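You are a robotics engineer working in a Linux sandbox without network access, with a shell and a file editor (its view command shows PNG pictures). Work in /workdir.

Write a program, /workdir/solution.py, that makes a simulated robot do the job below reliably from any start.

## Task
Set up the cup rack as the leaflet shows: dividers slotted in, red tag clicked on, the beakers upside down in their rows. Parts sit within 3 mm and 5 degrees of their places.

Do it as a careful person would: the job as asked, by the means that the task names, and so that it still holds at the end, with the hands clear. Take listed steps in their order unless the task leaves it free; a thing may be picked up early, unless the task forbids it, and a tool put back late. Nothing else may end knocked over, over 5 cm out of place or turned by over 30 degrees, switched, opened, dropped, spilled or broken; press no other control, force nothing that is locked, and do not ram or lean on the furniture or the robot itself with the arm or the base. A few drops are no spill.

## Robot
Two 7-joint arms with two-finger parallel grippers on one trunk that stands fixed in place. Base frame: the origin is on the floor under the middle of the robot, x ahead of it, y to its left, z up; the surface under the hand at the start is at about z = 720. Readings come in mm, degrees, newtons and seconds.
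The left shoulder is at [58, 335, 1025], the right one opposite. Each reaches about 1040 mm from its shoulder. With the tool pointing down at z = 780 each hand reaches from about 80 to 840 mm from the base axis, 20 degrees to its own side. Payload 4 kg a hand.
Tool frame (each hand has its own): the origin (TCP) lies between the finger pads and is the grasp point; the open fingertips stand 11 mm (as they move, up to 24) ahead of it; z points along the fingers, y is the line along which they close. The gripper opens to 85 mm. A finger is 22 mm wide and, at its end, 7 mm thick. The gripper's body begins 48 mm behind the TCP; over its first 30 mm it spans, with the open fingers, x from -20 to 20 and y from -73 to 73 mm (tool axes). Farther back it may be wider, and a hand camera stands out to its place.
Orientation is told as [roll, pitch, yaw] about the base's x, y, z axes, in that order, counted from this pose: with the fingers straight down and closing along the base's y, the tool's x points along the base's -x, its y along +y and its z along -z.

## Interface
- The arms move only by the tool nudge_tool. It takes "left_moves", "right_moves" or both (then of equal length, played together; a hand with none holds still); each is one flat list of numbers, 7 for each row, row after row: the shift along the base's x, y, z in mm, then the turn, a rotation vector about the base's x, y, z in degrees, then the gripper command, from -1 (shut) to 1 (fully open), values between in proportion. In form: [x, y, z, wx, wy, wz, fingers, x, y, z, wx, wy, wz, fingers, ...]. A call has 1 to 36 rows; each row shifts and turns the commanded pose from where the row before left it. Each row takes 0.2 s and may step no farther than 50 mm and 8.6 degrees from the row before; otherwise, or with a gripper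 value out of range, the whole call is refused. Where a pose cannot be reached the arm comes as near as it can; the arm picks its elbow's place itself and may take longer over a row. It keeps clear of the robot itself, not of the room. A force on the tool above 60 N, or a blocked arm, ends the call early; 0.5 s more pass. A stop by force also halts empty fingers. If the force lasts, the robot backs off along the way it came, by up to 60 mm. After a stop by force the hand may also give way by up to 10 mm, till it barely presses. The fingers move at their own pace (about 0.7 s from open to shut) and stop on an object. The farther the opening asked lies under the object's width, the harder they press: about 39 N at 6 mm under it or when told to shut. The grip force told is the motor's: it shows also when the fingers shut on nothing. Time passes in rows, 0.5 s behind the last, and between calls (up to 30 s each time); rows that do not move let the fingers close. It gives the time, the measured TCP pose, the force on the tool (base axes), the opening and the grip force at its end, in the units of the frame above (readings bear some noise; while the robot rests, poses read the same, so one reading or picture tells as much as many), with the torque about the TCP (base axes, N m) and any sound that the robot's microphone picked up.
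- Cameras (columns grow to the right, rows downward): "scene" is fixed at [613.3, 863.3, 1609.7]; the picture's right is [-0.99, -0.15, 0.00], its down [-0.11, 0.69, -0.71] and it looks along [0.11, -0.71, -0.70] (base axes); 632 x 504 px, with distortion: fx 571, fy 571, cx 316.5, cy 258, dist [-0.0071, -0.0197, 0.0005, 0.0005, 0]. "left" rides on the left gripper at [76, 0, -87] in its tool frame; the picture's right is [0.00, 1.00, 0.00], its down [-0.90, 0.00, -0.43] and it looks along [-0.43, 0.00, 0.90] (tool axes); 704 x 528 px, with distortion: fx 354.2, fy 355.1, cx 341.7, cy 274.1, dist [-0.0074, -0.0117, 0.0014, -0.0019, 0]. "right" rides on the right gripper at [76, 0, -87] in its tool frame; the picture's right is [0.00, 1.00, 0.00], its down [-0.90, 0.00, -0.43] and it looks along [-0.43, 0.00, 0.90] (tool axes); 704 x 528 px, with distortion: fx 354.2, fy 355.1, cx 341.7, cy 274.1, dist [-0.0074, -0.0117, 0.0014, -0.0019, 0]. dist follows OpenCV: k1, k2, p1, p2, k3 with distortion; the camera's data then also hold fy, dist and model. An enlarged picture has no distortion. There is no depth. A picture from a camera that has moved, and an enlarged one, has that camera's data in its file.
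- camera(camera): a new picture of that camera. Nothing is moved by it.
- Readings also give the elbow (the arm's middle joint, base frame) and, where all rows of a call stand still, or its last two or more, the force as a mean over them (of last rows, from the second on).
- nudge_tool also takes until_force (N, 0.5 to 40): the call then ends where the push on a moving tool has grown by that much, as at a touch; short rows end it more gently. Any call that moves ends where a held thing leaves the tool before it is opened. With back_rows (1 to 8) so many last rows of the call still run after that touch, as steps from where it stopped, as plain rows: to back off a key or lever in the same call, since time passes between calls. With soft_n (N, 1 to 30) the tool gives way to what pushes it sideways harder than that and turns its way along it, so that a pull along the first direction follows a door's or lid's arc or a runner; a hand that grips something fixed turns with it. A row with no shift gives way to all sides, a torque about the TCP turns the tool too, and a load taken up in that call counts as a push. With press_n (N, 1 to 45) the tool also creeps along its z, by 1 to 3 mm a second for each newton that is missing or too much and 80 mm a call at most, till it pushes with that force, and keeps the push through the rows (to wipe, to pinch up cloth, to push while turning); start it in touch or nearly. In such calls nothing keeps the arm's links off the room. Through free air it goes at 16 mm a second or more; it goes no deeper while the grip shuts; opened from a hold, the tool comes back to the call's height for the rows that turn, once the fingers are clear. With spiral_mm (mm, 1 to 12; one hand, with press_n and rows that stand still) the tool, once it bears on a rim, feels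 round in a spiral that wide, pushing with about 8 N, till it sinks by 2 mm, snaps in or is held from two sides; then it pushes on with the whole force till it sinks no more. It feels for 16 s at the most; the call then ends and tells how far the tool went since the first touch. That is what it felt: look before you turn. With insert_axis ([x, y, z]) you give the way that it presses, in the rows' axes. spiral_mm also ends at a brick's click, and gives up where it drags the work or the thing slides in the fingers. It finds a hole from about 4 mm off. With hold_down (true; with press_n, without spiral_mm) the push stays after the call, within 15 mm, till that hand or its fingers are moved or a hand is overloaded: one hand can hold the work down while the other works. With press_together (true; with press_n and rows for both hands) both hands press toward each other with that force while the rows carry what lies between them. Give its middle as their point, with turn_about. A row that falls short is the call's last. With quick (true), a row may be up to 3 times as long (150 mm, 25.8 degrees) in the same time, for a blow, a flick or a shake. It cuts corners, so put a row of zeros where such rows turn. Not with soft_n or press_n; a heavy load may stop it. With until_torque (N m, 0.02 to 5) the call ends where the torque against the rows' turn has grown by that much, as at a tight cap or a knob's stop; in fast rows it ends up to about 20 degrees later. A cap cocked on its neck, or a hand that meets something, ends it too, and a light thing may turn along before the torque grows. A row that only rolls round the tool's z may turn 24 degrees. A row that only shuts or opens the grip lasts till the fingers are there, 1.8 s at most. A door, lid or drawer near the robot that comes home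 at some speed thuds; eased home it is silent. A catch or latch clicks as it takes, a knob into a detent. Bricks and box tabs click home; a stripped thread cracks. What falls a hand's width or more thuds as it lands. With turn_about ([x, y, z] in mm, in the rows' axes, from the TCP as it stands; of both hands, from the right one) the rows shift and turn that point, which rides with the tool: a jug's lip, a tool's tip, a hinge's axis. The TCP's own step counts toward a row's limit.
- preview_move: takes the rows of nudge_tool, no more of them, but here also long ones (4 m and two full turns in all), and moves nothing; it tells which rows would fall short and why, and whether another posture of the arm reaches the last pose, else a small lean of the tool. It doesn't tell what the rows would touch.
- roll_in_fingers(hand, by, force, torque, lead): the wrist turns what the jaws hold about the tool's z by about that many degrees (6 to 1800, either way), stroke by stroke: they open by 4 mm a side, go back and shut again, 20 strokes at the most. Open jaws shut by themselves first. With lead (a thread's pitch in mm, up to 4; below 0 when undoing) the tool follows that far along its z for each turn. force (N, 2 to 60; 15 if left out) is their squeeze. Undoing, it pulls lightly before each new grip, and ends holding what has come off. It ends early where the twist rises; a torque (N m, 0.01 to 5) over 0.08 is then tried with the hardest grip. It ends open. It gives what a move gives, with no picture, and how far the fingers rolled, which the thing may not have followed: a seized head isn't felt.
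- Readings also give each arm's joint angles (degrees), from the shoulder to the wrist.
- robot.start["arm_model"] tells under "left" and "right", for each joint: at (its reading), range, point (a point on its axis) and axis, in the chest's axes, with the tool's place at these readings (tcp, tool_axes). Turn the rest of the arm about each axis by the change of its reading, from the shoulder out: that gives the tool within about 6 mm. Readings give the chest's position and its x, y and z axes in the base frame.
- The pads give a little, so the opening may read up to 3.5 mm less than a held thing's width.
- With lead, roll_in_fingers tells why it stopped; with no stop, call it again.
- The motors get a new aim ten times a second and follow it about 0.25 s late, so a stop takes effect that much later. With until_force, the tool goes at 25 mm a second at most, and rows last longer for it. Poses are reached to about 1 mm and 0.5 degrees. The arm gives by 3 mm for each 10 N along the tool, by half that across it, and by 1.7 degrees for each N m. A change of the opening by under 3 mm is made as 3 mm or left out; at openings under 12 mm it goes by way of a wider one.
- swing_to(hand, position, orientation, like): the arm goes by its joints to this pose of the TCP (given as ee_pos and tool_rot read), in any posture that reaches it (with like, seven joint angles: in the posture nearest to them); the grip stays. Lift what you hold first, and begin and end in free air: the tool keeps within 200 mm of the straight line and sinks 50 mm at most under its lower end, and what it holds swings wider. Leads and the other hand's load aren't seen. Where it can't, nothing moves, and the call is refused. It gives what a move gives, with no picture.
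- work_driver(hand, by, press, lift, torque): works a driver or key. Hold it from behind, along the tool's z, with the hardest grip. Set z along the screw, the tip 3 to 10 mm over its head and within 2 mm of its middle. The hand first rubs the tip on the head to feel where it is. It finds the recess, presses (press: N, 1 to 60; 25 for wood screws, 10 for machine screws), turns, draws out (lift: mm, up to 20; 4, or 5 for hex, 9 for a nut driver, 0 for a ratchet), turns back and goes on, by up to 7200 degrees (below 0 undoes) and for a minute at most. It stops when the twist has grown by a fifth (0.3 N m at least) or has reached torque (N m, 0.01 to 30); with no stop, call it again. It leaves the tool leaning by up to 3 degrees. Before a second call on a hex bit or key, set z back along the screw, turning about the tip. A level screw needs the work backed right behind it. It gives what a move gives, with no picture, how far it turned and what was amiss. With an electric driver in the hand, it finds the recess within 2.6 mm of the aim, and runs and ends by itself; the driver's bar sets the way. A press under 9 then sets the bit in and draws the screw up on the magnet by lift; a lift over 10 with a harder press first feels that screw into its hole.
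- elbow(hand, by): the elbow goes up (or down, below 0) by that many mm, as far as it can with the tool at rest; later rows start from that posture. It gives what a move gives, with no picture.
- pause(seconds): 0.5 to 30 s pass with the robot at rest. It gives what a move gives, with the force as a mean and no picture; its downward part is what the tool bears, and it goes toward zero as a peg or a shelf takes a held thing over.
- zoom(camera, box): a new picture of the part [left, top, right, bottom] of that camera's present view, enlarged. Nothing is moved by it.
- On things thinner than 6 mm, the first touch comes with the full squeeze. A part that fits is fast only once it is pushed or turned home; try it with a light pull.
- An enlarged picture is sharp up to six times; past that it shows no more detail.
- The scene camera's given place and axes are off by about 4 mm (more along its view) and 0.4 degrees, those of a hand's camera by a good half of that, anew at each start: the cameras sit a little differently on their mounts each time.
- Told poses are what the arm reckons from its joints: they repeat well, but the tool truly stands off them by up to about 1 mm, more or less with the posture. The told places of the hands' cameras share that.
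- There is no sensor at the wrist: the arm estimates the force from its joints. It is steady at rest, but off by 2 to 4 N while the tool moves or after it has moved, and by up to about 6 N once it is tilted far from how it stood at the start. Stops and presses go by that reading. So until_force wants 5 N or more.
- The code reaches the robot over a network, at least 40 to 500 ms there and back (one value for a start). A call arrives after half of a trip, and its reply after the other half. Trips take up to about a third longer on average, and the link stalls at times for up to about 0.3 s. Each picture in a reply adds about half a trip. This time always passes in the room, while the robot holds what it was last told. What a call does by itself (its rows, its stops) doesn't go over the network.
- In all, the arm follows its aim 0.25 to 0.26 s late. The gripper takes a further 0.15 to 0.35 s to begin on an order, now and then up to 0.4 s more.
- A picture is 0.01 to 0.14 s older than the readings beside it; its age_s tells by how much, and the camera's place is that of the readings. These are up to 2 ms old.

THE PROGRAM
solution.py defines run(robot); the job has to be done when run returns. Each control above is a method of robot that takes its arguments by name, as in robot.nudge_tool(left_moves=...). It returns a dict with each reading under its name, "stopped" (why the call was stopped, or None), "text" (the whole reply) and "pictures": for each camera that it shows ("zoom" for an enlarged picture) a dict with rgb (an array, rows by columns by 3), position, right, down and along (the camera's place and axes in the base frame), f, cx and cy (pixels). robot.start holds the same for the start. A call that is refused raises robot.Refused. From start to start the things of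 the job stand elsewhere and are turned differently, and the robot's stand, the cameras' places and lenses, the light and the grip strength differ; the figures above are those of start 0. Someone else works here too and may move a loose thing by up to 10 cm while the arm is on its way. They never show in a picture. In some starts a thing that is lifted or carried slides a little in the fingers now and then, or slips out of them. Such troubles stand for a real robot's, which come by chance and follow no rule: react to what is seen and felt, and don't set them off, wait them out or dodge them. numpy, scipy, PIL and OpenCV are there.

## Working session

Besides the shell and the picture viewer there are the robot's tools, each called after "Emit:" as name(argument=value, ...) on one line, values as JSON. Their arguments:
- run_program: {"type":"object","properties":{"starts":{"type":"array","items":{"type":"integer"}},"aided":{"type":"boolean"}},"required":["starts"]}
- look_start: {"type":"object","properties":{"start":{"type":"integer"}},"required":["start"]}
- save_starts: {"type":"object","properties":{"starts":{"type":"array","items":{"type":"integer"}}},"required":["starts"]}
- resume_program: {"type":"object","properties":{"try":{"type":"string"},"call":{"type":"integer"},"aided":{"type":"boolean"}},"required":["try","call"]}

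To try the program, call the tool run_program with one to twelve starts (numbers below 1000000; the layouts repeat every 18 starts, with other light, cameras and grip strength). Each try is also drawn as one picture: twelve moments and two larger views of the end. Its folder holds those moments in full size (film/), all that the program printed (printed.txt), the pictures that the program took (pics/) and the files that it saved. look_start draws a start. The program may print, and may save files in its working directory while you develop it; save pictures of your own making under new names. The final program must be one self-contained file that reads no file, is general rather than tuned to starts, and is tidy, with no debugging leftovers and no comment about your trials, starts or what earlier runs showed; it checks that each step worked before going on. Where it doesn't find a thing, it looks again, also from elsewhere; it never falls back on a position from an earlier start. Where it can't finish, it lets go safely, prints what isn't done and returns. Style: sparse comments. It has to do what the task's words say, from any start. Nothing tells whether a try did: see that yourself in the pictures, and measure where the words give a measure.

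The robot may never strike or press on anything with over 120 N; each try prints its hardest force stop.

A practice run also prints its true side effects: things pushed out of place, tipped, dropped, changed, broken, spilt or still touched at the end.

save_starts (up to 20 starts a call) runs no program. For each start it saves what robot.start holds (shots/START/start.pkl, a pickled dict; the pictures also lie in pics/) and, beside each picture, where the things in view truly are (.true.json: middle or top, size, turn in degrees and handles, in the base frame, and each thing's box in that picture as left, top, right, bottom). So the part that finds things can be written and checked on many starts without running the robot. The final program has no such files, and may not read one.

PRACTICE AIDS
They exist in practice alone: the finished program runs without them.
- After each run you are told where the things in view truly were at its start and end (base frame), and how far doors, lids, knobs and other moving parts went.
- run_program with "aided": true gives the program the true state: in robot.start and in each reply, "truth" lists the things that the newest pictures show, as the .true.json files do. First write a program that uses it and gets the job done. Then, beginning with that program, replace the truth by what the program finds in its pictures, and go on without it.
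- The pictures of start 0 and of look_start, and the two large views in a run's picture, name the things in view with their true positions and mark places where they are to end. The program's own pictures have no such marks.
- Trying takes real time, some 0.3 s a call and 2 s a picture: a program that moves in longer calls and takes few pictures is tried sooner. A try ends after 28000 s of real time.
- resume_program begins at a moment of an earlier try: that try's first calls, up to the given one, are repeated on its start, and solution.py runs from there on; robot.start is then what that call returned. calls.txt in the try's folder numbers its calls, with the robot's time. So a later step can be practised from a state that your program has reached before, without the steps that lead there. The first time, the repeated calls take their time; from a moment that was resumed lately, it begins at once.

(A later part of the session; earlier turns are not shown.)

```bash
cd /workdir && cat dev/src/g_survey.py dev/src/h_grasp.py
```

```text
# ---------------------------------------------------------------- taking stock

DIVIDER_TOP, BEAKER_TOP = TABLE + TRAY_FLOOR + 42, TABLE + TRAY_FLOOR + 74


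def densest(view, layer, z):
    """The places within reach where a colour is densest, the best first."""
    image, points = view.flat(layer, frame((500, 0, z)), (500, 1100), 4)
    density = ndimage.gaussian_filter(image * (np.linalg.norm(points[..., :2], axis=-1) < 1050), 18)
    peaks = (density == ndimage.maximum_filter(density, 50)) & (density > 0.04)
    return list(points[peaks][np.argsort(-density[peaks])][:2])


class Survey(Body):
    """Finds the things and keeps the world up to date."""

    def __init__(self, robot):
        super().__init__(robot)
        self.stores, self.stands, self.hints = {}, None, {kind: [] for kind in HALF}

    def loose(self, kinds):
        return [p for p in self.world.loose if p.kind in kinds]

    def missing(self, kinds):
        return sum(s.kind in kinds and not s.filled for s in self.world.seats) - len(self.loose(kinds))

    def in_rack(self, place):
        return self.world.rack is not None and (abs(local(self.world.rack, place)[:2]) < RACK_HALF).all()

    def scene(self):
        return View(self.call("camera", camera="scene")["pictures"]["scene"])

    def overviews(self):
        """Wide views, each from somewhere else."""
        yield self.scene()
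        for arm in self.arms:
            self.rest(arm)
        yield self.scene()
        for arm, angle in itertools.product(self.arms, (0, -45, 45)):
            place = arm.shoulder + apply(frame(turn=angle * Z), (430, 0, 60))
            if self.world.outside(place) < -110 and self.approach([Way(arm, [tool_pose(place, angle, 45)])], FULL_OPENING):
                yield self.view(arm)

    def note_patches(self, view, kinds=("tag",)):
        """Remembers where the view shows the colour of a part that is missing."""
        for kind in kinds:
            if self.missing([kind]) > 0:
                self.hints[kind] = Evidence(view, kind, self.world).places() + self.hints[kind]

    def note(self, view, kinds):
        """Takes over the parts of these kinds that the view shows standing."""
        world = self.world
        if view is None:
            return
        found = find_beakers(view, BEAKER_TOP) if kinds == ROWS else find_dividers(view, DIVIDER_TOP)
        # A part that isn't where one stood at first may lean, and needs a close look.
        moved = [p for p in found if self.stands is not None and not close_to(p.place, self.stands, 8)]
        found = [p for p in found if p not in moved]
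        for old in self.loose(kinds):
            top = apply(old.pose, grid((-old.half[0] - 15, old.half[0] + 15), (-30, 30), [old.half[2]]))
            gone = view.shows(top).all() and not coloured(view, old)
            if old.stray or gone or close_to(old.place, [p.place for p in found], old.half[1] + 15):
                world.loose.remove(old)
        world.loose += found
        if found:
            world.admit(np.vstack([apply(p.pose, grid((-1, 1), [0], [0]) * max(0, p.half[0] - 40)) for p in found]))
        if found and world.rack is None:
            self.note_tray(view, kinds)
        self.note_patches(view, ("tag",) if world.rack is None else kinds)
        for part in moved:
            if not close_to(part.place, [p.place for p in world.loose + world.seated() if p.kind == part.kind], 12):
                self.hints[part.kind].insert(0, part.place)
        log("noted", [(p.kind, *p.place.round().astype(int).tolist()) for p in found])  #DBG

    def note_tray(self, view, kinds):
        """The tray lies about centred under its parts."""
        parts = self.loose(kinds)
        middle, size, yaw = cv2.minAreaRect(np.vstack([p.outskirts()[:, :2] for p in parts]).astype(np.float32))
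        guess = frame((*middle, TABLE), (yaw + 90 * (size[1] > size[0])) * Z)
        pose, share = fit_from_afar(lambda at: fit_tray(view, at, [p.solid() for p in parts]), guess, (25, 25, 0, 0, 0, 4), 0.6)
        log("  tray", show(guess), show(pose), share)  #DBG
        if share > 0.5:
            self.world.trays[kinds] = pose

    def find_store(self, kinds, layer, z):
        """Finds the beakers or the dividers by their colour and then one by one."""
        for overview in self.overviews():
            self.note_patches(overview)
            for place in densest(overview, layer, z):
                self.world.admit([place * [0.9, 0.9, 1]])
                self.note(self.look_down(place), kinds)
                if self.loose(kinds):
                    self.stores[kinds] = np.array([*np.mean([p.place for p in self.loose(kinds)], axis=0)[:2], z])
                    return self.restock(kinds)
        raise Trouble(f"the {'beakers' if kinds == ROWS else 'dividers'} were not found")

    def restock(self, kinds):
        """Looks over their tray from one place after another while some are missing."""
        for shift in ((0, 0), (-90, 0), (0, 120), (90, 0), (0, -90)):
            place = self.stores[kinds] + [*shift, 0]
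            if self.missing(kinds) > 0 and self.world.outside(place) < 0:
                self.note(self.look_down(place), kinds)

    def locate_rack(self, place):
        for shift in ((0, 0), (-80, 0), (0, 120), (0, -120), (80, 0)):
            view = self.look_down(place + [*shift, 0])
            pose = view and find_rack(view)
            log("rack", pose is not None and show(pose))  #DBG
            if pose is not None:
                self.world.rack = pose
                self.note_patches(view)
                self.world.admit(apply(pose, grid((-100, 100), (-100, 80), [0])))
                return view
        raise Trouble("the rack was not found")

    def take_stock(self):
        for arm in self.arms:
            self.calibrate(arm, self.robot.start["pictures"][arm.side])
        self.find_store(ROWS, "is green", BEAKER_TOP - 30)
        self.find_store(DIVIDERS, "is blue", DIVIDER_TOP - 10)
        self.locate_rack((self.stores[ROWS] + self.stores[DIVIDERS]) / 2)
        self.stands = [p.place for p in self.world.loose]

    def close_look(self, points, eyes):
        """An enlarged, slanting view of the points, from a side that is open and away from these eyes."""
        place, size = points.mean(0), np.ptp(points, axis=0).max()
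        ways = []
        for arm in self.arms:
            solids = self.world.solids() + self.other(arm).solids()
            for azimuth, slant in itertools.product(range(0, 360, 30), (15, 30, 45)):
                sight = tool_pose(place, azimuth, slant)[:3, 2]
                eye = place + sight / sight[2] * (TABLE + 250 + 0.2 * size - place[2])
                novelty = min([np.linalg.norm(unit(eye - place) - unit(e - place)) for e in eyes], default=0)
                cost = 8 * hidden(eye, points + 2 * Z, solids).mean() - 7 * min(novelty, 0.9) + slant / 60
                for turn in (-45, 0, 45):
                    pose = lifted(aimed(eye, place, heading(place - arm.shoulder) + turn))
                    ways.append(Way(arm, [pose], cost + abs(turn) / 45 + 8 * hidden(eye, points, jaw_solids(pose, FULL_OPENING)).mean()))
        way = self.approach(ways, FULL_OPENING)
        return way and self.view(way.arm, place + (points - place) * (1 + 60 / size))

    def study(self, kind, place):
        """The part of this kind's colour that lies near the place in any way; None if there is none."""
        kinds = DIVIDERS if kind in DIVIDERS else (kind,)
        search, screens = Silhouettes(self.world, kinds[0], place), self.world.solids()[1:]
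        points = place + grid((-1, 0, 1), (-1, 0, 1), (0, 1)) * [*[0.8 * max(HALF[kind]) + 20] * 2, 90 if kind in ROWS else 30]
        turns = [frame(turn=90 * k * Y) for k in range(4)] if kind == "tag" else [np.eye(4), FLIP]
        # Much else looks whitish.
        share, (least_vote, least_share) = 0.0, (0.2, 0.62) if kind == "white" else (0.12, 0.45)
        for look in range(4):
            view = self.close_look(points, [v.eye for v in search.views])
            if view is None:
                break
            search.add(view)
            guesses, votes = zip(*map(search.best, kinds))
            covers = [vote * HALF[k][0] * (1 if self.missing([k]) > 0 else 0.9) for k, vote in zip(kinds, votes)]
            part = guesses[np.argmax(covers)]
            log("  study", part.kind, show(part.pose), "votes", np.round(votes, 2).tolist(), np.array(covers), "eye", view.eye)  #DBG
            if max(votes) < least_vote:
                return None
            points = part.solid().skin(part.half.max() / 2)
            if look:
                verdicts = sorted((judge(search.views, replace(part, pose=part.pose @ turn), screens) for turn in turns), key=lambda v: -v[2])
                part, share, sign = verdicts[0]
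                log("    ", show(part.pose), [f"{v[1]:.2f} {v[2]:.1f}" for v in verdicts])  #DBG
                clear = share > 0.7 and sign > verdicts[1][2] + 1.3 and sum(cover > 0.9 * max(covers) for cover in covers) == 1
                if clear and (look > 1 or not self.world.settled(part).stray):
                    break
        return self.world.settled(part) if share > least_share else None

    def sightings(self, kind):
        """Where something of this kind's colour was last seen and then, if none is at hand, where it is seen anew."""
        world, hints = self.world, self.hints[kind]
        yield from [p for i, p in enumerate(hints) if world.afield(p) < 150 and not close_to(p, hints[:i], 50)][:3]
        if self.loose([kind]):
            return
        spots = list(apply(world.rack, [(0, -60, 0), (-200, -40, 0), (200, -40, 0), (0, 120, 0), (-330, 0, 0), (330, 0, 0)]))
        spots = sorted((p for p in spots if world.outside(p) < 0), key=lambda p: np.linalg.norm(p - (self.hints[kind] + spots)[0]))
        for view in itertools.chain(map(self.look_down, spots), self.overviews()):
            yield from [p for p in Evidence(view, kind, world).places() if world.afield(p) < 150][:2] if view else []

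    def find(self, kind):
        """Searches for a missing part; None if it isn't found."""
        for place in self.sightings(kind):
            part = self.study(kind, place)
            if part:
                log("found", part.kind, show(part.pose), "stray" * part.stray, "mouth", heading(-part.pose[:3, 2]))  #DBG
                self.world.admit([part.place])
                self.world.loose.append(part)
                self.hints[kind] = [part.place]
                return part
        return None


# ---------------------------------------------------------------- grips

@dataclass(eq=False)
class Hold:
    """The tool's pose in a part's frame, the part's width there, and how much wider the fingers come."""
    pose: np.ndarray
    width: float
    cost: float
    spare: float = 11.0

    @property
    def opening(self):
        return max(20.0, self.width + self.spare)

    @property
    def squeeze(self):
        return max(0.0, self.width - 10)


def pinch(tip, towards, tilt, width):
    """The tool's pose with the middle of its fingertips at `tip` when it is open by this width."""
    return tool_pose(tip, towards, tilt) @ frame(-fingertip(width) * Z)


def holds(kind):
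    """The holds with which a part can be put into its seat."""
    if kind in ROWS:
        return [Hold(pinch(16 * Z, towards, tilt, 47), 47, tilt / 30) for towards, tilt in grid(range(0, 360, 15), (12, 22, 32))]
    if kind in DIVIDERS:
        choices = grid((1, -1), (15, 25, 35, 45, 53), (0, PITCH / 2, PITCH) if kind == "long" else (0, PITCH), (14, 9))
        return [Hold(pinch((-end * offset, 0, 21 - depth), 90 - 90 * end, tilt, 3), 3, tilt / 25 + offset ** 2 / 2000 + (14 - depth) / 5)
                for end, tilt, offset, depth in choices]
    found = []
    for side, tilt in grid((1, -1), (28, 35, 42, 50)):
        tip = (0, 11 * np.cos(np.radians(tilt)) - 7, 11 * np.sin(np.radians(tilt)) - 4.5)
        found.append(Hold(frame(turn=-90 * X) @ pinch(tip, 90 * side, side * tilt, 30), 30, abs(tilt - 42) / 10, 9))
    return found


def tightness(pose, opening, solids):
    gap = hand_gap(pose, opening, solids)
    return np.inf if gap < 1.2 else 4 / gap


def alone(pose, hold, neighbours):
    """Whether the fingers shut without catching a neighbour."""
    return all(hand_gap(pose, width, neighbours) > 0.8 for width in (hold.width, (hold.width + hold.opening) / 2))


def backed(tool, by):
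    """The tool drawn back along its pads, as nearly upwards as they allow."""
    _, y, z = tool[:3, :3].T
    return frame(by * unit(Z - y[2] * y - abs(y[2]) * z)) @ tool


def closings(part):
    """Lines in a part's frame along which fingers that come from above can close on it."""
    up = part.pose[2, :3]
    if part.kind in ROWS:
        lines = list(ring(12)[:6]) if abs(up[2]) > 0.87 else [unit(np.cross(Z, up))]
    elif part.kind in DIVIDERS:
        level = unit(np.cross(X, up))
        lines = [Y, Z] + [level] * bool(0.8 < abs(level[2]) < 0.995)
    else:
        lines = [X, Y, Z]
    return [line for line in lines if abs(line @ up) < 0.85]


def any_holds(part, solids, neighbours, depths=(3, 6, 10, 14, 20), tilts=range(-45, 46, 15)):
    """Holds for a part that lies anyhow: the best place for each direction of the tool and depth of its grip."""
    body, up, solids = part.solid(np.eye(4)), part.pose[2, :3], solids + [part.solid()]
    skin, middle = body.skin(2), -12 * Z * (part.kind in ROWS)
    for line in closings(part):
        flanks = [skin[body.distance(skin + 3 * k * line) > 2.9] for k in (-1, 1)]
        for y, tilt in itertools.product((line, -line), tilts):
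            z, axes = unit(up @ y * y - up), frame(middle)
            axes[:3, :3] = np.c_[np.cross(y, z), y, z] @ frame(turn=tilt * Y)[:3, :3]
            sides = [local(axes, flank) for flank in flanks]
            span = np.vstack(sides)[:, 0]
            for depth in depths:
                options = []
                for slide in np.linspace(span.min() + 4, span.max() - 4, 7):
                    pads = [side[abs(side[:, 0] - slide) < 9] for side in sides]
                    if not all(map(len, pads)):
                        continue
                    tip = max(pad[:, 2].min() for pad in pads) + depth
                    held = np.vstack([pad[pad[:, 2] < tip] for pad in pads])
                    width = np.ptp(held[:, 1])
                    pose = axes @ frame((slide, held[:, 1].min() + width / 2, tip - fingertip(width)))
                    cost = abs(tilt) / 25 + 6 / depth + (held.mean(0)[[0, 2]] ** 2).sum() / (6 * part.half.max() + 200)
                    for hold in (Hold(pose, width, cost, 13), Hold(pose, width, cost + 0.5, 6)):
                        tool = part.pose @ pose
                        tight = tightness(tool, hold.opening, solids)
                        if tight < np.inf and tightness(backed(tool, 20), hold.opening, solids) < np.inf and alone(tool, hold, neighbours):
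                            options.append((hold.cost + tight, hold))
                            break
                if options:
                    yield min(options, key=lambda option: option[0])[1]


def alike(kind):
    """Turns after which a part looks the same."""
    return [frame(turn=angle * Z) for angle in range(0, 360, 15 if kind in ROWS else 180)]


def between(a, b, share=0.5, long_way=False):
    shift, turn = step_between(a, b)
    if long_way:
        turn = turn - 360 * unit(turn)
    return placed_at(frame(turn=share * turn) @ a, a[:3, 3] + share * shift)


def overhang(part, hold):
    """How far the part may hang below the fingers."""
    return np.linalg.norm(corners(part.kind) - hold.pose[:3, 3], axis=1).max() - 20 if part.stray else 2 * part.half[2]


def aloft(arm, part, pose, hold):
    """The tool's pose when it holds the part high enough over `pose` to cross the rack's rim."""
    tool = raised(pose @ hold.pose, TABLE + RACK_RIM + 12 - (pose[2, 3] - part.half[2]))
    return clear_of(arm, tool, 0) if part.kind == "tag" else tool


def almost_there(part, goal):
    return np.linalg.norm(part.place - goal[:3, 3]) < 8 and part.pose[:3, 2] @ goal[:3, 2] > 0.99 and not part.stray


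def hold_costs(world, part):
    """A function that tells what it costs an arm to have the part at a pose in a hold."""
    solids, known = world.solids(part), {}

    def cost_at(arm, pose, hold):
        tool = pose @ hold.pose
        facing = unit(tool[:2, 0]) @ unit(tool[:2, 3] - arm.shoulder[:2]) if part.kind in ROWS and pose[2, 2] > 0.99 else 1.0
        if facing < 0.6 or not in_reach(arm, [tool, raised(tool, 50)]):
            return np.inf
        key = tool.round(2).tobytes()
        if key not in known:
            known[key] = tightness(tool, hold.opening, solids) if not part.stray or alone(tool, hold, world.parts(part)) else np.inf
        return known[key] + 3 * (1 - facing)

    return cost_at


def transfers(world, arms, part, goals, choices):
    """Ways that bring the part to one of the goals: over it, at it, aloft, halfway, over the goal, at the goal."""
    cost_at, ways, spans = hold_costs(world, part), [], [np.linalg.norm(part.place - arm.shoulder) for arm in arms]
    for (arm, span), hold in itertools.product(zip(arms, spans), choices):
        grasp = part.pose @ hold.pose
        cost = hold.cost + cost_at(arm, part.pose, hold) + (span - min(spans)) / 60
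        cost += 3 * sum(np.dot(apart(grasp, failed), (1, 0.5)) < 9 for failed in world.tried)
        for extra, goal in goals if cost < np.inf else []:
            total = cost + extra + cost_at(arm, goal, hold)
            if total == np.inf:
                continue
            up, over = aloft(arm, part, part.pose, hold), aloft(arm, part, goal, hold)
            if part.stray:
                up, halfway = (clear_of(arm, pose @ hold.pose, overhang(part, hold)) for pose in (part.pose, goal))
                routes = [(up, halfway, up if goal is part.pose else over)]
            elif almost_there(part, goal):
                routes = [(raised(grasp, 7), raised(grasp, 7), raised(goal @ hold.pose, 7))]
            else:
                halfways = [between(up, over, long_way=long) for long in (False, True)[:1 + (apart(up, over)[1] > 120)]]
                routes = [(up, lifted(halfway) if part.kind == "tag" else halfway, over) for halfway in halfways]
            start = clear_of(arm, backed(grasp, 40), 0)
            ways += [Way(arm, [start, grasp, *route, goal @ hold.pose], total, (part, goal, hold)) for route in routes]
    return ways


def headroom(world, part, hold, poses):
    """How much higher than these poses the part has to be carried to pass everything."""
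    solids = world.solids(part)
    points = np.vstack([apply(inverse(hold.pose), part.solid(np.eye(4)).skin(7)), hand_skin(round(hold.width))[::5]])
    swept = np.vstack([apply(between(a, b, t), points) for a, b in zip(poses, poses[1:]) for t in np.linspace(0, 1, 12)])
    swept = swept[swept[:, 2] < HIGH]
    return next((rise for rise in (0, 10, 20) if not len(swept) or clearance(swept + rise * Z, solids).min() > 7), 30)


def takings(world, giver, taker, part, goals):
    """Holds with their costs: those with which the taker can put the part in, then those for handing it back."""
    cost_at, choices = hold_costs(world, replace(part, stray=False)), holds(part.kind)
    pairs = sorted(((h.cost + cost_at(taker, goal, h), goal, h) for h in choices for goal in goals), key=lambda pair: pair[0])
    pairs, best = [pair for pair in pairs[:120] if pair[0] < np.inf], {}
    for (cost, goal, hold), effort in zip(pairs, ease(world, taker, giver, [[g @ h.pose] for _, g, h in pairs]) if pairs else []):
        best[hold] = min(cost + effort, best.get(hold, np.inf))
    yield [(cost, hold) for hold, cost in best.items() if cost < np.inf]
    others = [replace(h, pose=FLIP @ h.pose, width=2 * part.half[1]) for h in choices]
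    if part.kind in ROWS:
        others += [Hold(frame(level * Z, towards * Z) @ frame(turn=90 * Y) @ pinch(-12 * Z, 0, 0, 54), 54, 1.5)
                   for level, towards in grid((-12, -2), range(0, 360, 30))]
    yield [(h.cost, h) for h in others]


def meeting(world, giver, taker, part, hold, goals, rng):
    """The pose in the air at which a part is best handed over, the taker's hold, and the pose from which it looks."""
    giving = hand_solids(hold.pose, hold.opening)
    places = [between(world.rack, frame((450, 0, TABLE)), share)[:3, 3] for share in (0.25, 0.6, 1.0)]
    # A hand's camera would see a divider edge on if it came straight.
    asides = [frame(turn=angle * X) @ frame(-130 * Z) for angle in ((-30, 30) if part.kind in DIVIDERS else [0])]
    for choices in takings(world, giver, taker, part, goals):
        options = []
        for cost, taking in choices:
            hand = apply(taking.pose, hand_skin(round(taking.opening + 12)))
            if clearance(np.vstack([hand, hand - 30 * taking.pose[:3, 2]])[::3], giving).min() < 9:
                continue
            across = unit(taking.pose[:3, 2] - hold.pose[:3, 2])
            ahead = unit(taking.pose[:3, 2] + hold.pose[:3, 2] + 0.05 * np.cross(across, hold.pose[:3, 0] + hold.pose[:3, 1]))
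            for place, pitch, yaw in itertools.product(places, range(0, 91, 30), (-30, 0, 30)):
                wanted = frame(turn=(yaw + heading(place)) * Z) @ frame(turn=-pitch * Y)
                pose = frame(place)
                pose[:3, :3] = Rotation.align_vectors([wanted[:3, 1] * np.sign(giver.shoulder[1]), -wanted[:3, 2]], [across, ahead])[0].as_matrix()
                pose = lifted(pose @ hold.pose, giver.hanging) @ inverse(hold.pose)
                for aside in asides:
                    path = [pose @ taking.pose @ aside, pose @ taking.pose]
                    if in_reach(giver, [pose @ hold.pose]) and in_reach(taker, path):
                        options.append((cost + abs(pitch - 30) / 60 + abs(yaw) / 60, pose, taking, path))
        options = sorted(options, key=lambda option: option[0] + 2.5 * rng.random())[:250]
        if options:
            costs, poses, _, paths = zip(*options)
            costs = costs + ease(world, giver, taker, [[pose @ hold.pose] for pose in poses]) + ease(world, taker, giver, paths)
            if costs.min() < np.inf:
                _, pose, taking, path = options[costs.argmin()]
                return pose, taking, path[0]
    raise Trouble("it can't be handed over")


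def slides(world, part):
    """For each direction, the shift along the ground after which a part can well be gripped."""
    solids, core = world.solids(part), replace(part.solid(), half=np.maximum(part.half - 4, 0.01)).skin(5)
    room = min(clearance(core, solids).min(), 1) - 1.2
    for way in ring(8) @ frame(turn=heading(part.pose[:3, part.half.argmax()]) * Z)[:3, :3].T:
        shifts = []
        for far in range(20, 181, 20):
            moved = replace(part, pose=frame(far * way) @ part.pose)
            swept = np.vstack([core + (far - back) * way for back in range(0, 20, 4)])
            if len(shifts) == 2 or world.afield(moved.place) > max(35, world.afield(part.place)) or clearance(swept, solids).min() < room:
                break
            if any(tightness(moved.pose @ h.pose, h.opening + 8, solids) < 2.5 for h in any_holds(moved, solids, world.parts(part), (3, 10), [0])):
                shifts.append(far * way)
        yield from shifts[-1:]


def drags(world, arms, part):
    """Ways that draw a part into the open by its top, with the fingers shut."""
    solids, skin, ways = world.solids(part), part.solid().skin(4), []
    for shift in slides(world, part):
        # Drawn towards the robot it stays clear of what stands behind.
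        effort = (1.5 * np.linalg.norm(shift) + shift @ unit(part.place * [1, 1, 0])) / 40
        for ahead, towards, tilt in itertools.product((0, 0.4), range(0, 360, 45), (0, 20)):
            spot = part.place + ahead * np.ptp(skin @ unit(shift)) / 2 * unit(shift)
            near = skin[np.linalg.norm((skin - spot)[:, :2], axis=1) < 10]
            touch = pinch((*spot[:2], near[:, 2].max(initial=TABLE) + 11 * np.sin(np.radians(tilt))), towards, tilt, 0)
            cost = max(tightness(frame(share * shift) @ touch, 0, solids) for share in (0, 0.5, 1)) + tilt / 20 - ahead
            if len(near) and cost < np.inf:
                ways += [Way(arm, [clear_of(arm, raised(touch, 40), 0), touch, frame(shift) @ touch], cost + effort) for arm in arms]
    return ways
```

```bash
cd /workdir && sed -n 1,270p dev/src/i_job.py
```

```text
# ---------------------------------------------------------------- handling parts

# Expected errors along and about a part's own axes: as it is held, and as it sits in the rack.
HELD = {**dict.fromkeys(DIVIDERS, (6, 0.7, 6, 0.2, 5, 0.3)), **dict.fromkeys(ROWS, (4, 4, 2, 0, 0, 0)), "tag": (1, 3, 3, 8, 0.5, 0.5)}
SEATED = {**dict.fromkeys(DIVIDERS, (0.2, 0.5, 4, 0.5, 2, 0.2)), **dict.fromkeys(ROWS, (4, 4, 0.5, 0, 0, 0)), "tag": (2, 2, 3, 2, 2, 2)}
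DOWN = [0.0, 0.0, -1.0]


@dataclass(eq=False)
class Load:
    """A part in the fingers; unless it was a stray, with its former pose and the tool's poses from there."""
    arm: Arm
    part: Part
    hold: Hold
    origin: np.ndarray = None
    path: list = None

    @property
    def held(self):
        return self.arm.width > self.arm.opening + 1.5

    @property
    def pose(self):
        return self.arm.pose @ inverse(self.hold.pose)


class Hands(Survey):
    """Takes, carries and lets go of parts."""

    def __init__(self, robot):
        super().__init__(robot)
        self.load, self.rng = None, np.random.default_rng(0)

    def grip(self, arm, part, hold):
        """Goes the last bit to the part and closes on it."""
        grasp = part.pose @ hold.pose @ frame(1.2 * part.stray * Z)
        self.reach(arm, [grasp], SLOW, until_force=8)
        self.move(arm, [grasp], opening=hold.squeeze)
        if not -min(6, 0.6 * hold.width) < arm.width - hold.width < min(2.5 + 3 * part.stray, 0.75 * hold.width):
            raise Trouble("the fingers did not close on it")
        self.load = Load(arm, part, replace(hold, pose=inverse(part.pose) @ arm.pose, width=arm.width))
        arm.hanging = overhang(part, hold)

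    def take(self, ways):
        """Picks a part up and brings it over its goal; gives that goal, or None if no way is open."""
        way = ways and self.approach(ways, ways[0].about[2].opening)
        if not way:
            return None
        world, arm, (part, goal, hold) = self.world, way.arm, way.about
        freedom = (4, 4, 2, 0, 0, 0) if part.kind in ROWS and not part.stray else STANDING
        view, screens = self.view(arm), world.solids(part)[1:]
        pose, share = fit_part([view], part, freedom, (6, 4, 2), screens, level=True)
        log("take", part.kind, arm.side, f"cost {way.cost:.1f}", show(part.pose), "->", show(pose), f"share {share:.2f}", "hold", show(hold.pose), hold.width)  #DBG
        self.hints[part.kind] = [part.place]
        if share > 0.55:
            part.pose = pose
        elif not (part.stray and coloured(view, part, screens)):
            world.loose.remove(part)
            self.stands = [spot for spot in self.stands if not close_to(spot, [part.place], 10)]
            raise Trouble("it is not where it was taken to be")
        grasp = part.pose @ hold.pose
        world.tried.append(grasp)
        self.reach(arm, [backed(grasp, 30)], opening=hold.opening)
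        self.grip(arm, part, hold)
        rise = 0 if almost_there(part, goal) else headroom(world, part, hold, way.poses[2:5])
        path = [raised(pose, rise) for pose in way.poses[2:5]]
        path[0] = frame((grasp - way.poses[1])[:3, 3] * [1, 1, 0]) @ path[0]
        world.loose.remove(part)
        if not part.stray:
            self.load.origin, self.load.path = part.pose, path
            if part.kind in DIVIDERS and not self.in_rack(part.place):
                world.clips += clip_solids(part.pose)
        log("  gripped at", self.clock)  #DBG
        self.reach(arm, [raised(grasp, min(50 if part.stray else 15, path[0][2, 3] - grasp[2, 3]))], SLOW, until_force=25)
        world.tried.pop()
        self.reach(arm, path, LADEN)
        return goal

    def take_anyhow(self, part, goals):
        """Takes a part with whatever hold there is."""
        choices = list(any_holds(part, self.world.solids(part), self.world.parts(part)))
        return self.take(transfers(self.world, self.arms, part, goals, choices))

    def drag(self, part):
        """Draws a part into the open."""
        way = self.approach(drags(self.world, self.arms, part), 0)
        if way is None:
            raise Trouble("no arm can get at it")
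        arm, (_, touch, end) = way.arm, way.poses
        log("drag", show(touch), (end - touch)[:3, 3])  #DBG
        self.reach(arm, [raised(touch, 15)])
        self.move(arm, [raised(touch, -5)], SLOW, until_force=5)
        self.move(arm, [frame((end - touch)[:3, 3]) @ arm.aim], SLOW, press_n=7, insert_axis=DOWN)
        self.reach(arm, [raised(arm.aim, 40)], LADEN)
        self.hints[part.kind] = [part.place + (end - touch)[:3, 3]]

    def hand_over(self, goals):
        """Passes the load to the other hand, unless it turns out to be upside down."""
        load, part = self.load, self.load.part
        giver, taker = load.arm, self.other(load.arm)
        self.rest(taker)
        pose, hold, lookout = meeting(self.world, giver, taker, part, load.hold, goals, self.rng)
        log("hand over", show(pose), show(hold.pose))  #DBG
        for arm, tool in ((giver, pose @ load.hold.pose), (taker, lookout)):
            way = plan(self.world, [Way(arm, [tool])], self.arms, firm=True, swings=False)
            if way is None:
                raise Trouble("the hands can't meet")
            self.enter(way, FULL_OPENING if arm is taker else None)
        try:
            views = [self.view(giver), self.view(taker)]
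            part.pose, share = fit_from_afar(lambda at: fit_part(views, replace(part, pose=at), part.freedom(5), (8, 5, 3), slack=2),
                                             load.pose, part.freedom(12), 0.8)
            log("  in the air", show(inverse(load.pose) @ part.pose), share)  #DBG
            if share < 0.35:
                raise Trouble("it is not in the fingers as it should be")
            load.hold.pose = inverse(part.pose) @ giver.pose
            if part.kind in DIVIDERS and upside_down(views, part, []):
                load.hold.pose = FLIP @ load.hold.pose
                return
            part.pose, _ = fit_part(views[1:], part, (2, 2, 2, 0, 0, 0), (4, 3))
            self.reach(taker, [part.pose @ hold.pose @ frame(-55 * Z)], LADEN, hold.opening + 12, until_force=8)
            self.grip(taker, part, hold)
        finally:
            idle = self.other(self.load.arm)
            idle.hanging = 0.0
            self.move(idle, [idle.aim], opening=min(max(idle.width + 20, 30), FULL_OPENING))
            self.reach(idle, [idle.aim @ frame(-60 * Z)], (10, 2))
            self.move(idle, [idle.aim @ frame(-60 * Z)])
            self.rest(idle)

    def carry(self, goals, regrip):
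        """Brings the load over one of the goals, from hand to hand as far as need be; gives that goal."""
        self.load.part.stray, self.load.path = True, None
        self.load.arm.hanging = overhang(self.load.part, self.load.hold)
        for attempt in range(6):
            try:
                if regrip or attempt:
                    self.hand_over(goals)
            except Trouble as trouble:
                log("  hand over failed:", trouble)  #DBG
                if not self.load.held:
                    raise trouble
            arm, part, hold = self.load.arm, self.load.part, self.load.hold
            cost_at = hold_costs(self.world, part)
            ways = [Way(arm, [raised(aloft(arm, part, goal, hold), 25), goal @ hold.pose], cost_at(arm, goal, hold), goal) for goal in goals]
            way = self.approach([way for way in ways if way.cost < np.inf])
            if way:
                return way.about
        raise Trouble("no arm can bring it there")

    def lower(self, target, by, force):
        """Lowers the held part towards a height over its target; gives the height at which it ends."""
        arm = self.load.arm
        self.move(arm, [raised(arm.aim, target[2, 3] + by - arm.aim[2, 3])], SLOW, until_force=force)
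        if not self.load.held:
            raise Trouble("it left the fingers")
        return arm.pose[2, 3] - target[2, 3]

    def feel_in(self, target):
        """Feels for the slot under the part; gives the height at which it ends, infinite if it slid off to the side."""
        arm = self.load.arm
        self.move(arm, [arm.aim], press_n=12, spiral_mm=3, insert_axis=DOWN)
        miss = arm.pose[:3, 3] - target[:3, 3]
        return miss[2] if np.linalg.norm(miss[:2]) < 5 else np.inf

    def release(self):
        arm, opening = self.load.arm, self.load.hold.opening
        push = arm.pose[2, 3] - arm.aim[2, 3]
        if push > 3:
            self.move(arm, [raised(arm.aim, push - 1.5)], SLOW)
        self.move(arm, [arm.aim], opening=opening)
        self.load, arm.hanging = None, 0.0
        self.reach(arm, [backed(arm.aim, 30)], (10, 2))
        self.reach(arm, [clear_of(arm, raised(arm.aim, 10), 0)])

    def set_down(self, goal):
        """Lets the held part go on the table or a tray."""
        arm, kind = self.load.arm, self.load.part.kind
        target = goal @ self.load.hold.pose
        self.reach(arm, [raised(target, arm.aim[2, 3] - target[2, 3]), raised(target, 25)], LADEN, until_force=10)
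        if self.lower(target, -2, 7) > 8 and kind in DIVIDERS:
            self.feel_in(target)
        self.hints[kind] = [goal[:3, 3]]
        self.release()

    def put_back(self):
        """Returns the load the way it came; a stray, or what can't be returned, is laid aside."""
        load, arm = self.load, self.load.arm
        path, load.path = load.path, None
        if load.held and path:
            passed = np.argmin([np.dot(apart(arm.aim, pose), (1, 3)) for pose in path])
            self.reach(arm, [raised(arm.aim, max(0, path[passed][2, 3] - arm.aim[2, 3])), *path[passed::-1]], LADEN)
            return self.set_down(load.origin)
        if load.held:
            self.lay_aside()
        self.hints[load.part.kind] = [load.pose[:3, 3] * [1, 1, 0] + (TABLE + 15) * Z]
        self.release()

    def lay_aside(self):
        """Lowers the load onto a tray, or a divider into the rack, where there is most room."""
        load, arm, world = self.load, self.load.arm, self.world
        arm.hanging = overhang(replace(load.part, stray=True), load.hold)
        spots = [store + [x, y, 0] for store in self.stores.values() for x, y in grid((-50, 0, 50), (-60, 0, 60))]
        spots += [world.rack[:3, 3] + 50 * Z] * (load.part.kind in DIVIDERS)
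        ways = [Way(arm, [lifted(tool_pose(spot, heading(spot - arm.shoulder), 10), arm.hanging)], 300 / max(clearance(spot, world.parts()), 10))
                for spot in spots]
        try:
            self.approach(ways)
        finally:
            if load.held:
                self.move(arm, [raised(arm.aim, TABLE - load.part.outskirts(load.pose)[:, 2].min())], SLOW, until_force=6)

    def clear_hands(self):
        """Puts back what is still held, and lifts the open hands."""
        if self.load:
            self.put_back()
        for arm in self.arms:
            arm.hanging = 0.0
            if lifted(arm.aim)[2, 3] > arm.aim[2, 3] + 1:
                self.move(arm, [arm.aim], opening=min(max(arm.opening, arm.width + 10), FULL_OPENING))
                self.reach(arm, [backed(arm.aim, 20), clear_of(arm, backed(arm.aim, 25), 0)], LADEN)


# ---------------------------------------------------------------- the job

class Job(Hands):
    def refit_rack(self, view, screens=()):
        """The rack as this view shows it; its mesh and rim may mislead a single fit."""
        screens, rack = self.world.parts() + list(screens), self.world.rack
        level = frame((*rack[:2, 3], TABLE), heading(rack[:3, 0]) * Z)
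        for shifts in (range(-6, 7, 3), range(-16, 17, 4)):
            fits = [fit_rack(view, level @ frame(shift), screens) for shift in grid(shifts, shifts, [0])]
            pose, share = max(fits, key=lambda f: f[1] - 0.005 * apart(f[0], level)[0])
            if share > 0.65:
                break
        log("  rack", show(pose), f"share {share:.2f}")  #DBG
        return pose if share > 0.5 else None

    def side_view(self, arm, points, across):
        """Brings the other hand's camera to where it sees the points, roughly along `across`."""
        other, target = self.other(arm), points.mean(0)
        screens = arm.solids() + self.world.solids()

        def drawback(eye):
            sight = unit(target - eye)
            return 10 * hidden(eye, points, screens, 2).mean() + 6 * (1 - abs(sight @ across)) + np.linalg.norm(target - eye) / 200

        ways = []
        for azimuth, slant, distance in itertools.product(range(0, 360, 15), (30, 45, 58, 70), (260, 350, 450, 600)):
            eye = target - distance * tool_pose(target, azimuth, slant)[:3, 2]
            poses = [aimed(eye, target, azimuth + turn) for turn in (-22, 0, 22)]
            poses = [p for p in poses if in_reach(other, [p]) and lifted(p)[2, 3] == p[2, 3]]
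            ways += [Way(other, [p], cost) for cost in ([drawback(eye)] if poses else []) for p in poses]
        way = plan(self.world, ways, self.arms, firm=True, spare=np.vstack([arm.now, arm.now - 60 * Z]), swings=False)
        pixel = other.lens.project(local(other.pose, target))
        aiming = (abs(pixel / other.lens.size - [0.5, 0.35]) < 0.3).all()
        log("  side view", way and (way.poses[0][:3, 3], round(way.cost, 1)), "now", aiming, round(drawback(apply(other.pose, CAMERA)), 1))  #DBG
        if way and not (aiming and drawback(apply(other.pose, CAMERA)) < way.cost):
            self.enter(way, FULL_OPENING)

    def rack_views(self, arm, part, both):
        """Views of a part near the rack, which is measured anew: the hand's own, and with `both` the other's."""
        world, views = self.world, [self.view(arm)]
        rack = self.refit_rack(views[0], [part.solid()])
        if rack is None:
            raise Trouble("the rack is no longer where it was")
        world.rack = rack
        if both:
```

```bash
cd /workdir && sed -n 270,530p dev/src/i_job.py; cat dev/x_dbg.py dev/x_drop.py dev/build.py
```

```text
        if both:
            points = part.outskirts()
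            view = self.view(self.other(arm), np.vstack([points + 25 * Z, points - 50 * Z]))
            seen = self.refit_rack(view, [part.solid()]) if view.shows(points).mean() > 0.25 else None
            if seen is not None:
                view.shift(rack @ inverse(seen))
                views.append(view)
        return views

    def sight_held(self, wary):
        """Measures how the part sits in the fingers, if `wary` a beaker's lean too; tells whether it is upright."""
        load, arm, part = self.load, self.load.arm, self.load.part
        part.pose, freedom, both = load.pose, np.array(HELD[part.kind]), wary or part.kind not in ROWS
        if both:
            self.side_view(arm, part.outskirts(), arm.pose[:3, 1])
        views = self.rack_views(arm, part, both)
        if wary and part.kind in ROWS and load.held:
            pose, share = fit_lean(views, part, arm.pose[:3, 1])
            if share > 0.5 and pose[2, 2] < np.cos(np.radians(3.5)):
                load.hold.pose = inverse(pose) @ arm.pose
                return False
            views = views[:1]
        pose, share = fit_from_afar(lambda at: fit_part(views, replace(part, pose=at), freedom, (8, 5, 3, 1.5)), part.pose, 2 * freedom, 0.65)
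        if part.kind not in ROWS and len(views) == 1:
            # One view tells little about the distance.
            sight = unit(part.place - views[0].eye)
            pose = frame((part.place - pose[:3, 3]) @ sight * sight) @ pose
        log("  held", show(inverse(part.pose) @ pose), f"share {share:.2f} views {len(views)}")  #DBG
        if share < 0.45 or not load.held:
            raise Trouble("it is not in the fingers as it should be")
        part.pose, load.hold.pose = pose, inverse(pose) @ arm.pose
        if part.kind in DIVIDERS and upside_down(views, part, arm.solids()):
            load.hold.pose = FLIP @ load.hold.pose
            return False
        return True

    def press_home(self):
        """Pushes the tag harder and harder, giving way to the side, till it is heard to snap."""
        arm = self.load.arm
        start, idle = arm.aim, arm.force
        for _ in range(10):
            push = arm.force - idle
            reply = self.move(arm, [frame((*0.15 * push[:2], -3)) @ arm.aim], (1.5, 2))
            snapped = any(word in heard(reply) for word in ("snap", "click"))
            if snapped or reply["stopped"] or arm.force[2] - idle[2] > 50:
                break
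        self.move(arm, [placed_at(start, arm.pose[:3, 3])], SLOW)
        return snapped

    def insert(self, goal):
        """Lowers the held part into its seat; tells whether it went home."""
        arm, kind = self.load.arm, self.load.part.kind
        target = goal @ self.load.hold.pose
        height = arm.aim[2, 3] - target[2, 3]
        over = raised(target, min(height, 25 if kind == "tag" else 52))
        self.reach(arm, [raised(target, height), over], LADEN)
        if kind in ROWS:
            if height > 10 and self.lower(target, 6, 8) > 15:
                return False
            self.settle(arm, target)
            return self.lower(target, -3, 7) < 15
        self.settle(arm, over)
        height = self.lower(target, -2, 8)
        for _ in range(2):
            height = self.feel_in(target) if 8 < height < np.inf else height
        log("  height", height)  #DBG
        return height <= 8 and (self.press_home() if kind == "tag" else self.lower(target, -8, 18) < 7)

    def goals(self, seat):
        return [self.world.rack @ seat.pose @ turn for turn in alike(seat.kind)]

    def ways_to(self, seat, parts):
        goals = [(0.0, goal) for goal in self.goals(seat)]
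        return [way for part in parts for way in transfers(self.world, self.arms, part, goals, holds(seat.kind))]

    def effort(self, seat, tag):
        way = None if tag.stray else plan(self.world, self.ways_to(seat, [tag]), self.arms)
        return way.cost if way else np.inf

    def ready_tag(self, seat):
        """Finds the tag, and lays it otherwise if it can't well be brought onto the tongue as it lies."""
        world = self.world
        for tries_left in (3, 2, 1, 0):
            world.loose = [p for p in world.loose if p.kind != "tag"]
            tag = self.find("tag")
            if tag is None:
                raise Absence("it was not found")
            effort = self.effort(seat, tag)
            log("effort", effort)  #DBG
            if effort < 10 or not tries_left:
                return
            world.loose.remove(tag)
            spots = [np.array([x, y, TABLE + 6]) for x, y, _ in apply(world.rack, grid((-90, -20, 25), [-150], [0]))]
            spots = [tag.place] * (not tag.stray) + [p for p in spots if clearance(p + 10 * Z, world.solids()[1:]) > 12]
            poses = [frame(spot, (heading(world.rack[:3, 0]) + turn) * Z) @ frame(turn=90 * X) for spot in spots for turn in range(0, 360, 30)]
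            efforts = [self.effort(seat, Part("tag", pose)) for pose in poses]
            world.loose.append(tag)
            log("efforts", np.reshape(efforts, (-1, 12)))  #DBG
            goals = [(efforts[k], poses[k] @ turn) for k in np.argsort(efforts)[:10] if efforts[k] < effort - 2 for turn in alike("tag")]
            if not goals:
                return
            goal = self.take_anyhow(tag, goals)
            self.drag(tag) if goal is None else self.set_down(goal)

    def free(self, part):
        """Makes room round a part that can't be gripped."""
        standing = [p for p in self.loose(ROWS) if not p.stray and close_to(p.place, [part.place], 100)]
        if part.kind in ROWS and standing:
            nearest = min(standing, key=lambda p: np.linalg.norm(p.place - part.place))
            self.fill(next(s for s in self.world.seats if s.kind == nearest.kind and not s.filled), [nearest])
        else:
            self.drag(part)

    def candidates(self, seat):
        """The parts that may go into the seat; only the nearest if some are in the way."""
        if seat.kind == "tag":
            self.ready_tag(seat)
        parts = sorted(self.loose([seat.kind]), key=lambda p: np.linalg.norm(local(self.world.rack @ seat.pose, p.place)))
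        if not parts:
            raise Absence("it was not found")
        return [p for p in parts if p.stray or self.in_rack(p.place)][:1] or parts

    def fetch(self, seat, parts):
        """Brings one of the parts over the seat; gives the pose that it is to have there."""
        goal = self.take(self.ways_to(seat, parts))
        if goal is not None:
            return goal
        if seat.kind == "tag":
            raise Trouble("no arm can bring it there")
        parts[0].stray = True
        if self.take_anyhow(parts[0], [(0.0, parts[0].pose)]) is None:
            self.free(parts[0])
            raise Trouble("it had to be freed first")
        return self.carry(self.goals(seat), regrip=True)

    def fill(self, seat, parts):
        world = self.world
        inside = inverse(world.rack) @ self.fetch(seat, parts)
        wary = self.load.part.stray
        for _ in range(4 if seat.kind in ROWS else 3):
            arm, part, over = self.load.arm, self.load.part, self.load.arm.aim
            part.stray, arm.hanging = False, 2 * part.half[2]
            if not self.sight_held(wary):
                inside = inverse(world.rack) @ self.carry(self.goals(seat), regrip=False)
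            elif self.insert(world.rack @ inside):
                break
            else:
                self.reach(arm, [raised(arm.aim, over[2, 3] - arm.aim[2, 3])], (10, 2))
                wary = True
        else:
            raise Trouble("it does not go in")
        self.release()
        self.hints[seat.kind] = [apply(world.rack, inside[:3, 3])]
        views = self.rack_views(arm, Part(seat.kind, world.rack @ inside), seat.kind not in ROWS)
        if not self.confirm(seat, views, 1.9):
            raise Trouble("it is not to be seen in its place")

    def confirm(self, seat, views, play):
        """Tells whether the views show the seat's part there; a beaker that is off by more than `play` is loose again."""
        part = Part(seat.kind, self.world.rack @ seat.pose)
        seat.filled = False
        pose, share = fit_part(views, part, SEATED[seat.kind], (6, 4, 2), [] if seat.kind in ROWS else self.world.solids())
        log("seated", seat.name, show(inverse(part.pose) @ pose), f"share {share:.2f}")  #DBG
        if share > 0.5 and seat.kind in ROWS and np.linalg.norm((pose - part.pose)[:2, 3]) > play:
            self.world.loose.append(Part(seat.kind, pose))
        else:
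            seat.filled = share > 0.5
        return share > 0.5

    def survey_rack(self):
        """A view of the rack from above, in which it is measured anew."""
        view = self.look_down(self.world.rack[:3, 3] + 50 * Z)
        rack = view and self.refit_rack(view)
        if rack is None:
            return self.locate_rack(self.world.rack[:3, 3])
        self.world.rack = rack
        self.note_patches(view)
        return view

    def recover(self, seat):
        """Frees the hands and takes stock of the rack and of the parts that are due."""
        self.clear_hands()
        self.world.loose = [p for p in self.world.loose if not self.in_rack(p.place) and p.kind != "tag"]
        view = self.survey_rack()
        if seat.kind == "tag":
            return
        kinds = ROWS if seat.kind in ROWS else DIVIDERS
        self.note(self.look_down(self.stores[kinds]), kinds)
        self.note(view, kinds)
        for kind in sorted(kinds, key=lambda k: k != seat.kind):
            while self.missing([kind]) > 0 and self.find(kind):
                pass

    def complete(self, seat):
        """Fills the seat, taking stock anew after whatever goes wrong."""
        troubled, absences = False, 0
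        troubled = not seat.filled and globals().pop("RECOVER", False)  #DBG
        for _ in range(14):
            if seat.filled or absences > 2:
                break
            try:
                if troubled:
                    self.recover(seat)
                self.fill(seat, self.candidates(seat))
                troubled = False
            except Exception as trouble:
                print(f"{seat.name}: {trouble}")
                if not isinstance(trouble, Trouble): import traceback; log(traceback.format_exc()); print("Traceback")  #DBG
                log(f"TROUBLE {seat.name}: {trouble}")  #DBG
                checkpoint(self, "trouble")  #DBG
                troubled, absences = True, absences + isinstance(trouble, Absence)
        if not seat.filled:
            raise Trouble(f"the {seat.name} could not be put in")

    def assemble(self):
        """Fills the seats in their order, and in the end sets right the beakers that were nudged."""
        for seat in self.world.seats:
            if not seat.filled: checkpoint(self)  #DBG
            self.complete(seat)
            if globals().get("UNTIL") == seat.name: return  #DBG
        checkpoint(self)  #DBG
        for _ in range(3):
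            view = self.survey_rack()
            beakers = [s for s in self.world.seats if s.filled and s.kind in ROWS]
            for seat in beakers:
                self.confirm(seat, [view], 2.2)
            if all(seat.filled for seat in beakers):
                return
            for seat in beakers:
                self.complete(seat)

    def withdraw(self):
        self.clear_hands()
        for arm in self.arms:
            self.rest(arm)


def run(robot):
    job = Job(robot)  #FINAL
    job = begin(robot)  #DBG
    try:
        if job.world.rack is None:  #DBG
            job.take_stock()  #DBG
        job.take_stock()  #FINAL
        job.assemble()
        audit(job)  #DBG
    except Exception as trouble:
        print(f"stopped: {trouble}")
        import traceback; log(traceback.format_exc()); print("Traceback")  #DBG
    try:
        job.withdraw()
    except Trouble as trouble:
        print(f"the hands may not be clear: {trouble}")
    undone = [seat.name for seat in job.world.seats if not seat.filled]
    print("not done: " + ", ".join(undone) if undone else "the rack is set up")

import pickle as _pk, copy as _cp
def _plain(o):
    if isinstance(o, (list, tuple)): return type(o)(map(_plain, o))
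    if isinstance(o, dict): return {k: _plain(v) for k, v in o.items()}
    if isinstance(o, ConvexHull): return {'__hull': o.points}
    if type(o).__name__ in ('Part', 'Seat', 'Solid', 'World', 'Arm', 'View', 'Job'):
        return {'__c': type(o).__name__, 'd': {k: _plain(v) for k, v in o.__dict__.items() if k not in ('robot', 'rgb', 'layers')}}
    return o
def _rich(o):
    if isinstance(o, (list, tuple)): return type(o)(map(_rich, o))
    if isinstance(o, dict):
        if '__hull' in o: return ConvexHull(o['__hull'])
        if '__c' in o:
            x = object.__new__(globals()[o['__c']]); x.__dict__.update(_rich(o['d'])); return x
        return {k: _rich(v) for k, v in o.items()}
    return o
def checkpoint(job, name='state'):
    d = _plain(job); load = d['d']['load']
    d['d']['load'] = load and dict(arm=job.arms.index(load.arm), part=_plain(load.part), hold=load.hold.__dict__, origin=load.origin, path=load.path)
    d['d']['troubled'] = name != 'state'
    _pk.dump(d, open(f'{name}_{job.calls:03d}.pkl', 'wb')); log(f'CHECKPOINT {job.calls}')
_fit, _fits = fit, [0]
def fit(sight, pose, freedom, reaches, level=False, slack=0.0):
    out, share = _fit(sight, pose, freedom, reaches, level, slack)
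    if _fits[0]: return out, share
    for view, edges in sight(out):
        if getattr(view, 'n', None) is None or not len(edges.points): continue
        if not hasattr(view, 'im'): view.im = np.ascontiguousarray(view.rgb[..., ::-1]).astype(np.uint8)
        for u, v in view.project(apply(out, edges.points)):
            cv2.circle(view.im, (int(u * 16), int(v * 16)), 9, (0, 255, 255) if edges.layer != 'log' else (0, 0, 255), -1, cv2.LINE_AA, 4)
        cv2.imwrite(f'fit_{view.n:03d}.jpg', view.im, [cv2.IMWRITE_JPEG_QUALITY, 92])
    return out, share
_afar = fit_from_afar
def fit_from_afar(fit_from, pose, spread, enough):
    _fits[0] += 1
    out = _afar(fit_from, pose, spread, enough)
    _fits[0] -= 1
    fit_from(out[0])
    return out
def begin(robot):
    if globals().get('STATE'):
        import base64
        job = _rich(_pk.loads(base64.b64decode(STATE))); job.robot = robot
        for a in job.arms:
            a.read(robot.start)
            if apart(a.aim, a.pose)[0] > 8: a.aim, a.opening = a.pose, a.width
        if job.load:
            l = job.load; job.load = Load(job.arms[l['arm']], l['part'], Hold(**l['hold']), l['origin'], l['path'])
        if getattr(job, 'troubled', False): globals()['RECOVER'] = True
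        job.calls = 0; job.__dict__.setdefault('stands', [p.place for p in job.world.loose if not p.stray])
        return job
    return Job(robot)
_refit = Job.refit_rack
def refit_rack(self, view, screens=()):
    _fits[0] += 1
    pose = _refit(self, view, screens)
    _fits[0] -= 1
    if pose is not None: fit_rack(view, pose, [p.solid() for p in self.world.loose + self.world.seated()] + list(screens), reaches=(1,))
    return pose
Job.refit_rack = refit_rack

def audit(job):
    """true errors, in aided runs"""
    w = job.world
    if "truth" not in job.robot.start or globals().get("UNTIL"): return
    view = job.look_down(w.rack[:3, 3] + 60 * Z)
    arm = min(job.arms, key=lambda a: np.linalg.norm(apply(a.pose, CAMERA) - view.eye))
    rack = job.refit_rack(view)
    truth = {}
    for x in (-70, 70):
        pts = apply(w.rack, grid((x - 50, x + 50), (-90, 90), [80]))
        px = view.project(pts)
        r = job.call("zoom", camera=arm.side, box=[int(v) for v in np.r_[np.maximum(px.min(0), 0), np.minimum(px.max(0), view.size - 1)]])
        t = r.get("truth") or []
        for k in (t.get("things", []) if isinstance(t, dict) else t): truth[tuple(k["centre"])] = k
    div = [np.array(c) for c, k in truth.items() if "divider" in k["name"]]
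    if len(div) == 5:
        true = frame((*np.mean(div, 0)[:2], TABLE), heading(w.rack[:3, 0]) * Z)
        out = []
        for s in w.seats[6:]:
            p, share = fit_part([view], Part(s.kind, rack @ s.pose), SEATED[s.kind], (6, 4, 2))
            mine = local(rack @ s.pose, p[:3, 3])[:2]
            c = min((local(true @ s.pose, c) for c, k in truth.items() if "beaker" in k["name"]), key=np.linalg.norm)
            out.append(f"{np.linalg.norm(c):.1f}")
            log("audit", s.name, "true", c, "mine", mine)
        log("TRUE", " ".join(out))


# artificial slips: DROPS maps a seat name to the share of the carry at which the part is let go
_reach, _fill = Hands.reach, Job.fill
def fill(self, seat, parts):
    self.seat_name = seat.name
    return _fill(self, seat, parts)
def reach(self, arm, poses, pace=FREE, opening=None, **options):
    name = getattr(self, 'seat_name', None)
    if self.load and self.load.path is poses and name in DROPS:
        share = DROPS.pop(name)
        if share is None: share = np.random.default_rng(int(abs(self.robot.start['left_ee_pos'][0]) * 10) + self.calls).uniform(0, 3)
        k = min(int(share), 2)
        stop = between(([arm.aim] + poses)[k], poses[k], share - k)
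        _reach(self, arm, poses[:k] + [stop], pace)
        log('DROP', name, share, show(self.load.pose))
        squeeze = arm.opening
        self.move(arm, [arm.aim], opening=arm.width + 12)
        self.move(arm, [arm.aim], opening=squeeze)
        raise Trouble('artificial drop')
    return _reach(self, arm, poses, pace, opening, **options)
Hands.reach, Job.fill = reach, fill
import glob,sys,re,base64
args=sys.argv[1:]
final='--final' in args
state=[a for a in args if a.endswith('.pkl')]
extra=[a for a in args if a.endswith('.py')]
s=''.join(open(f).read() for f in sorted(glob.glob('/workdir/dev/src/*.py'))+([] if final else ['/workdir/dev/x_dbg.py'])+extra)
s=''.join(l.replace('  #FINAL','') for l in s.splitlines(True) if not l.rstrip().endswith('#DBG' if final else '#FINAL'))
if state: s+='\nSTATE = %r\n'%base64.b64encode(open(state[0],'rb').read())
for a in args:
    if '=' in a: s+='\n'+a+'\n'
compile(s,'solution.py','exec')
open('/workdir/solution.py','w').write(s)
print(len(s.splitlines()),'lines')
```

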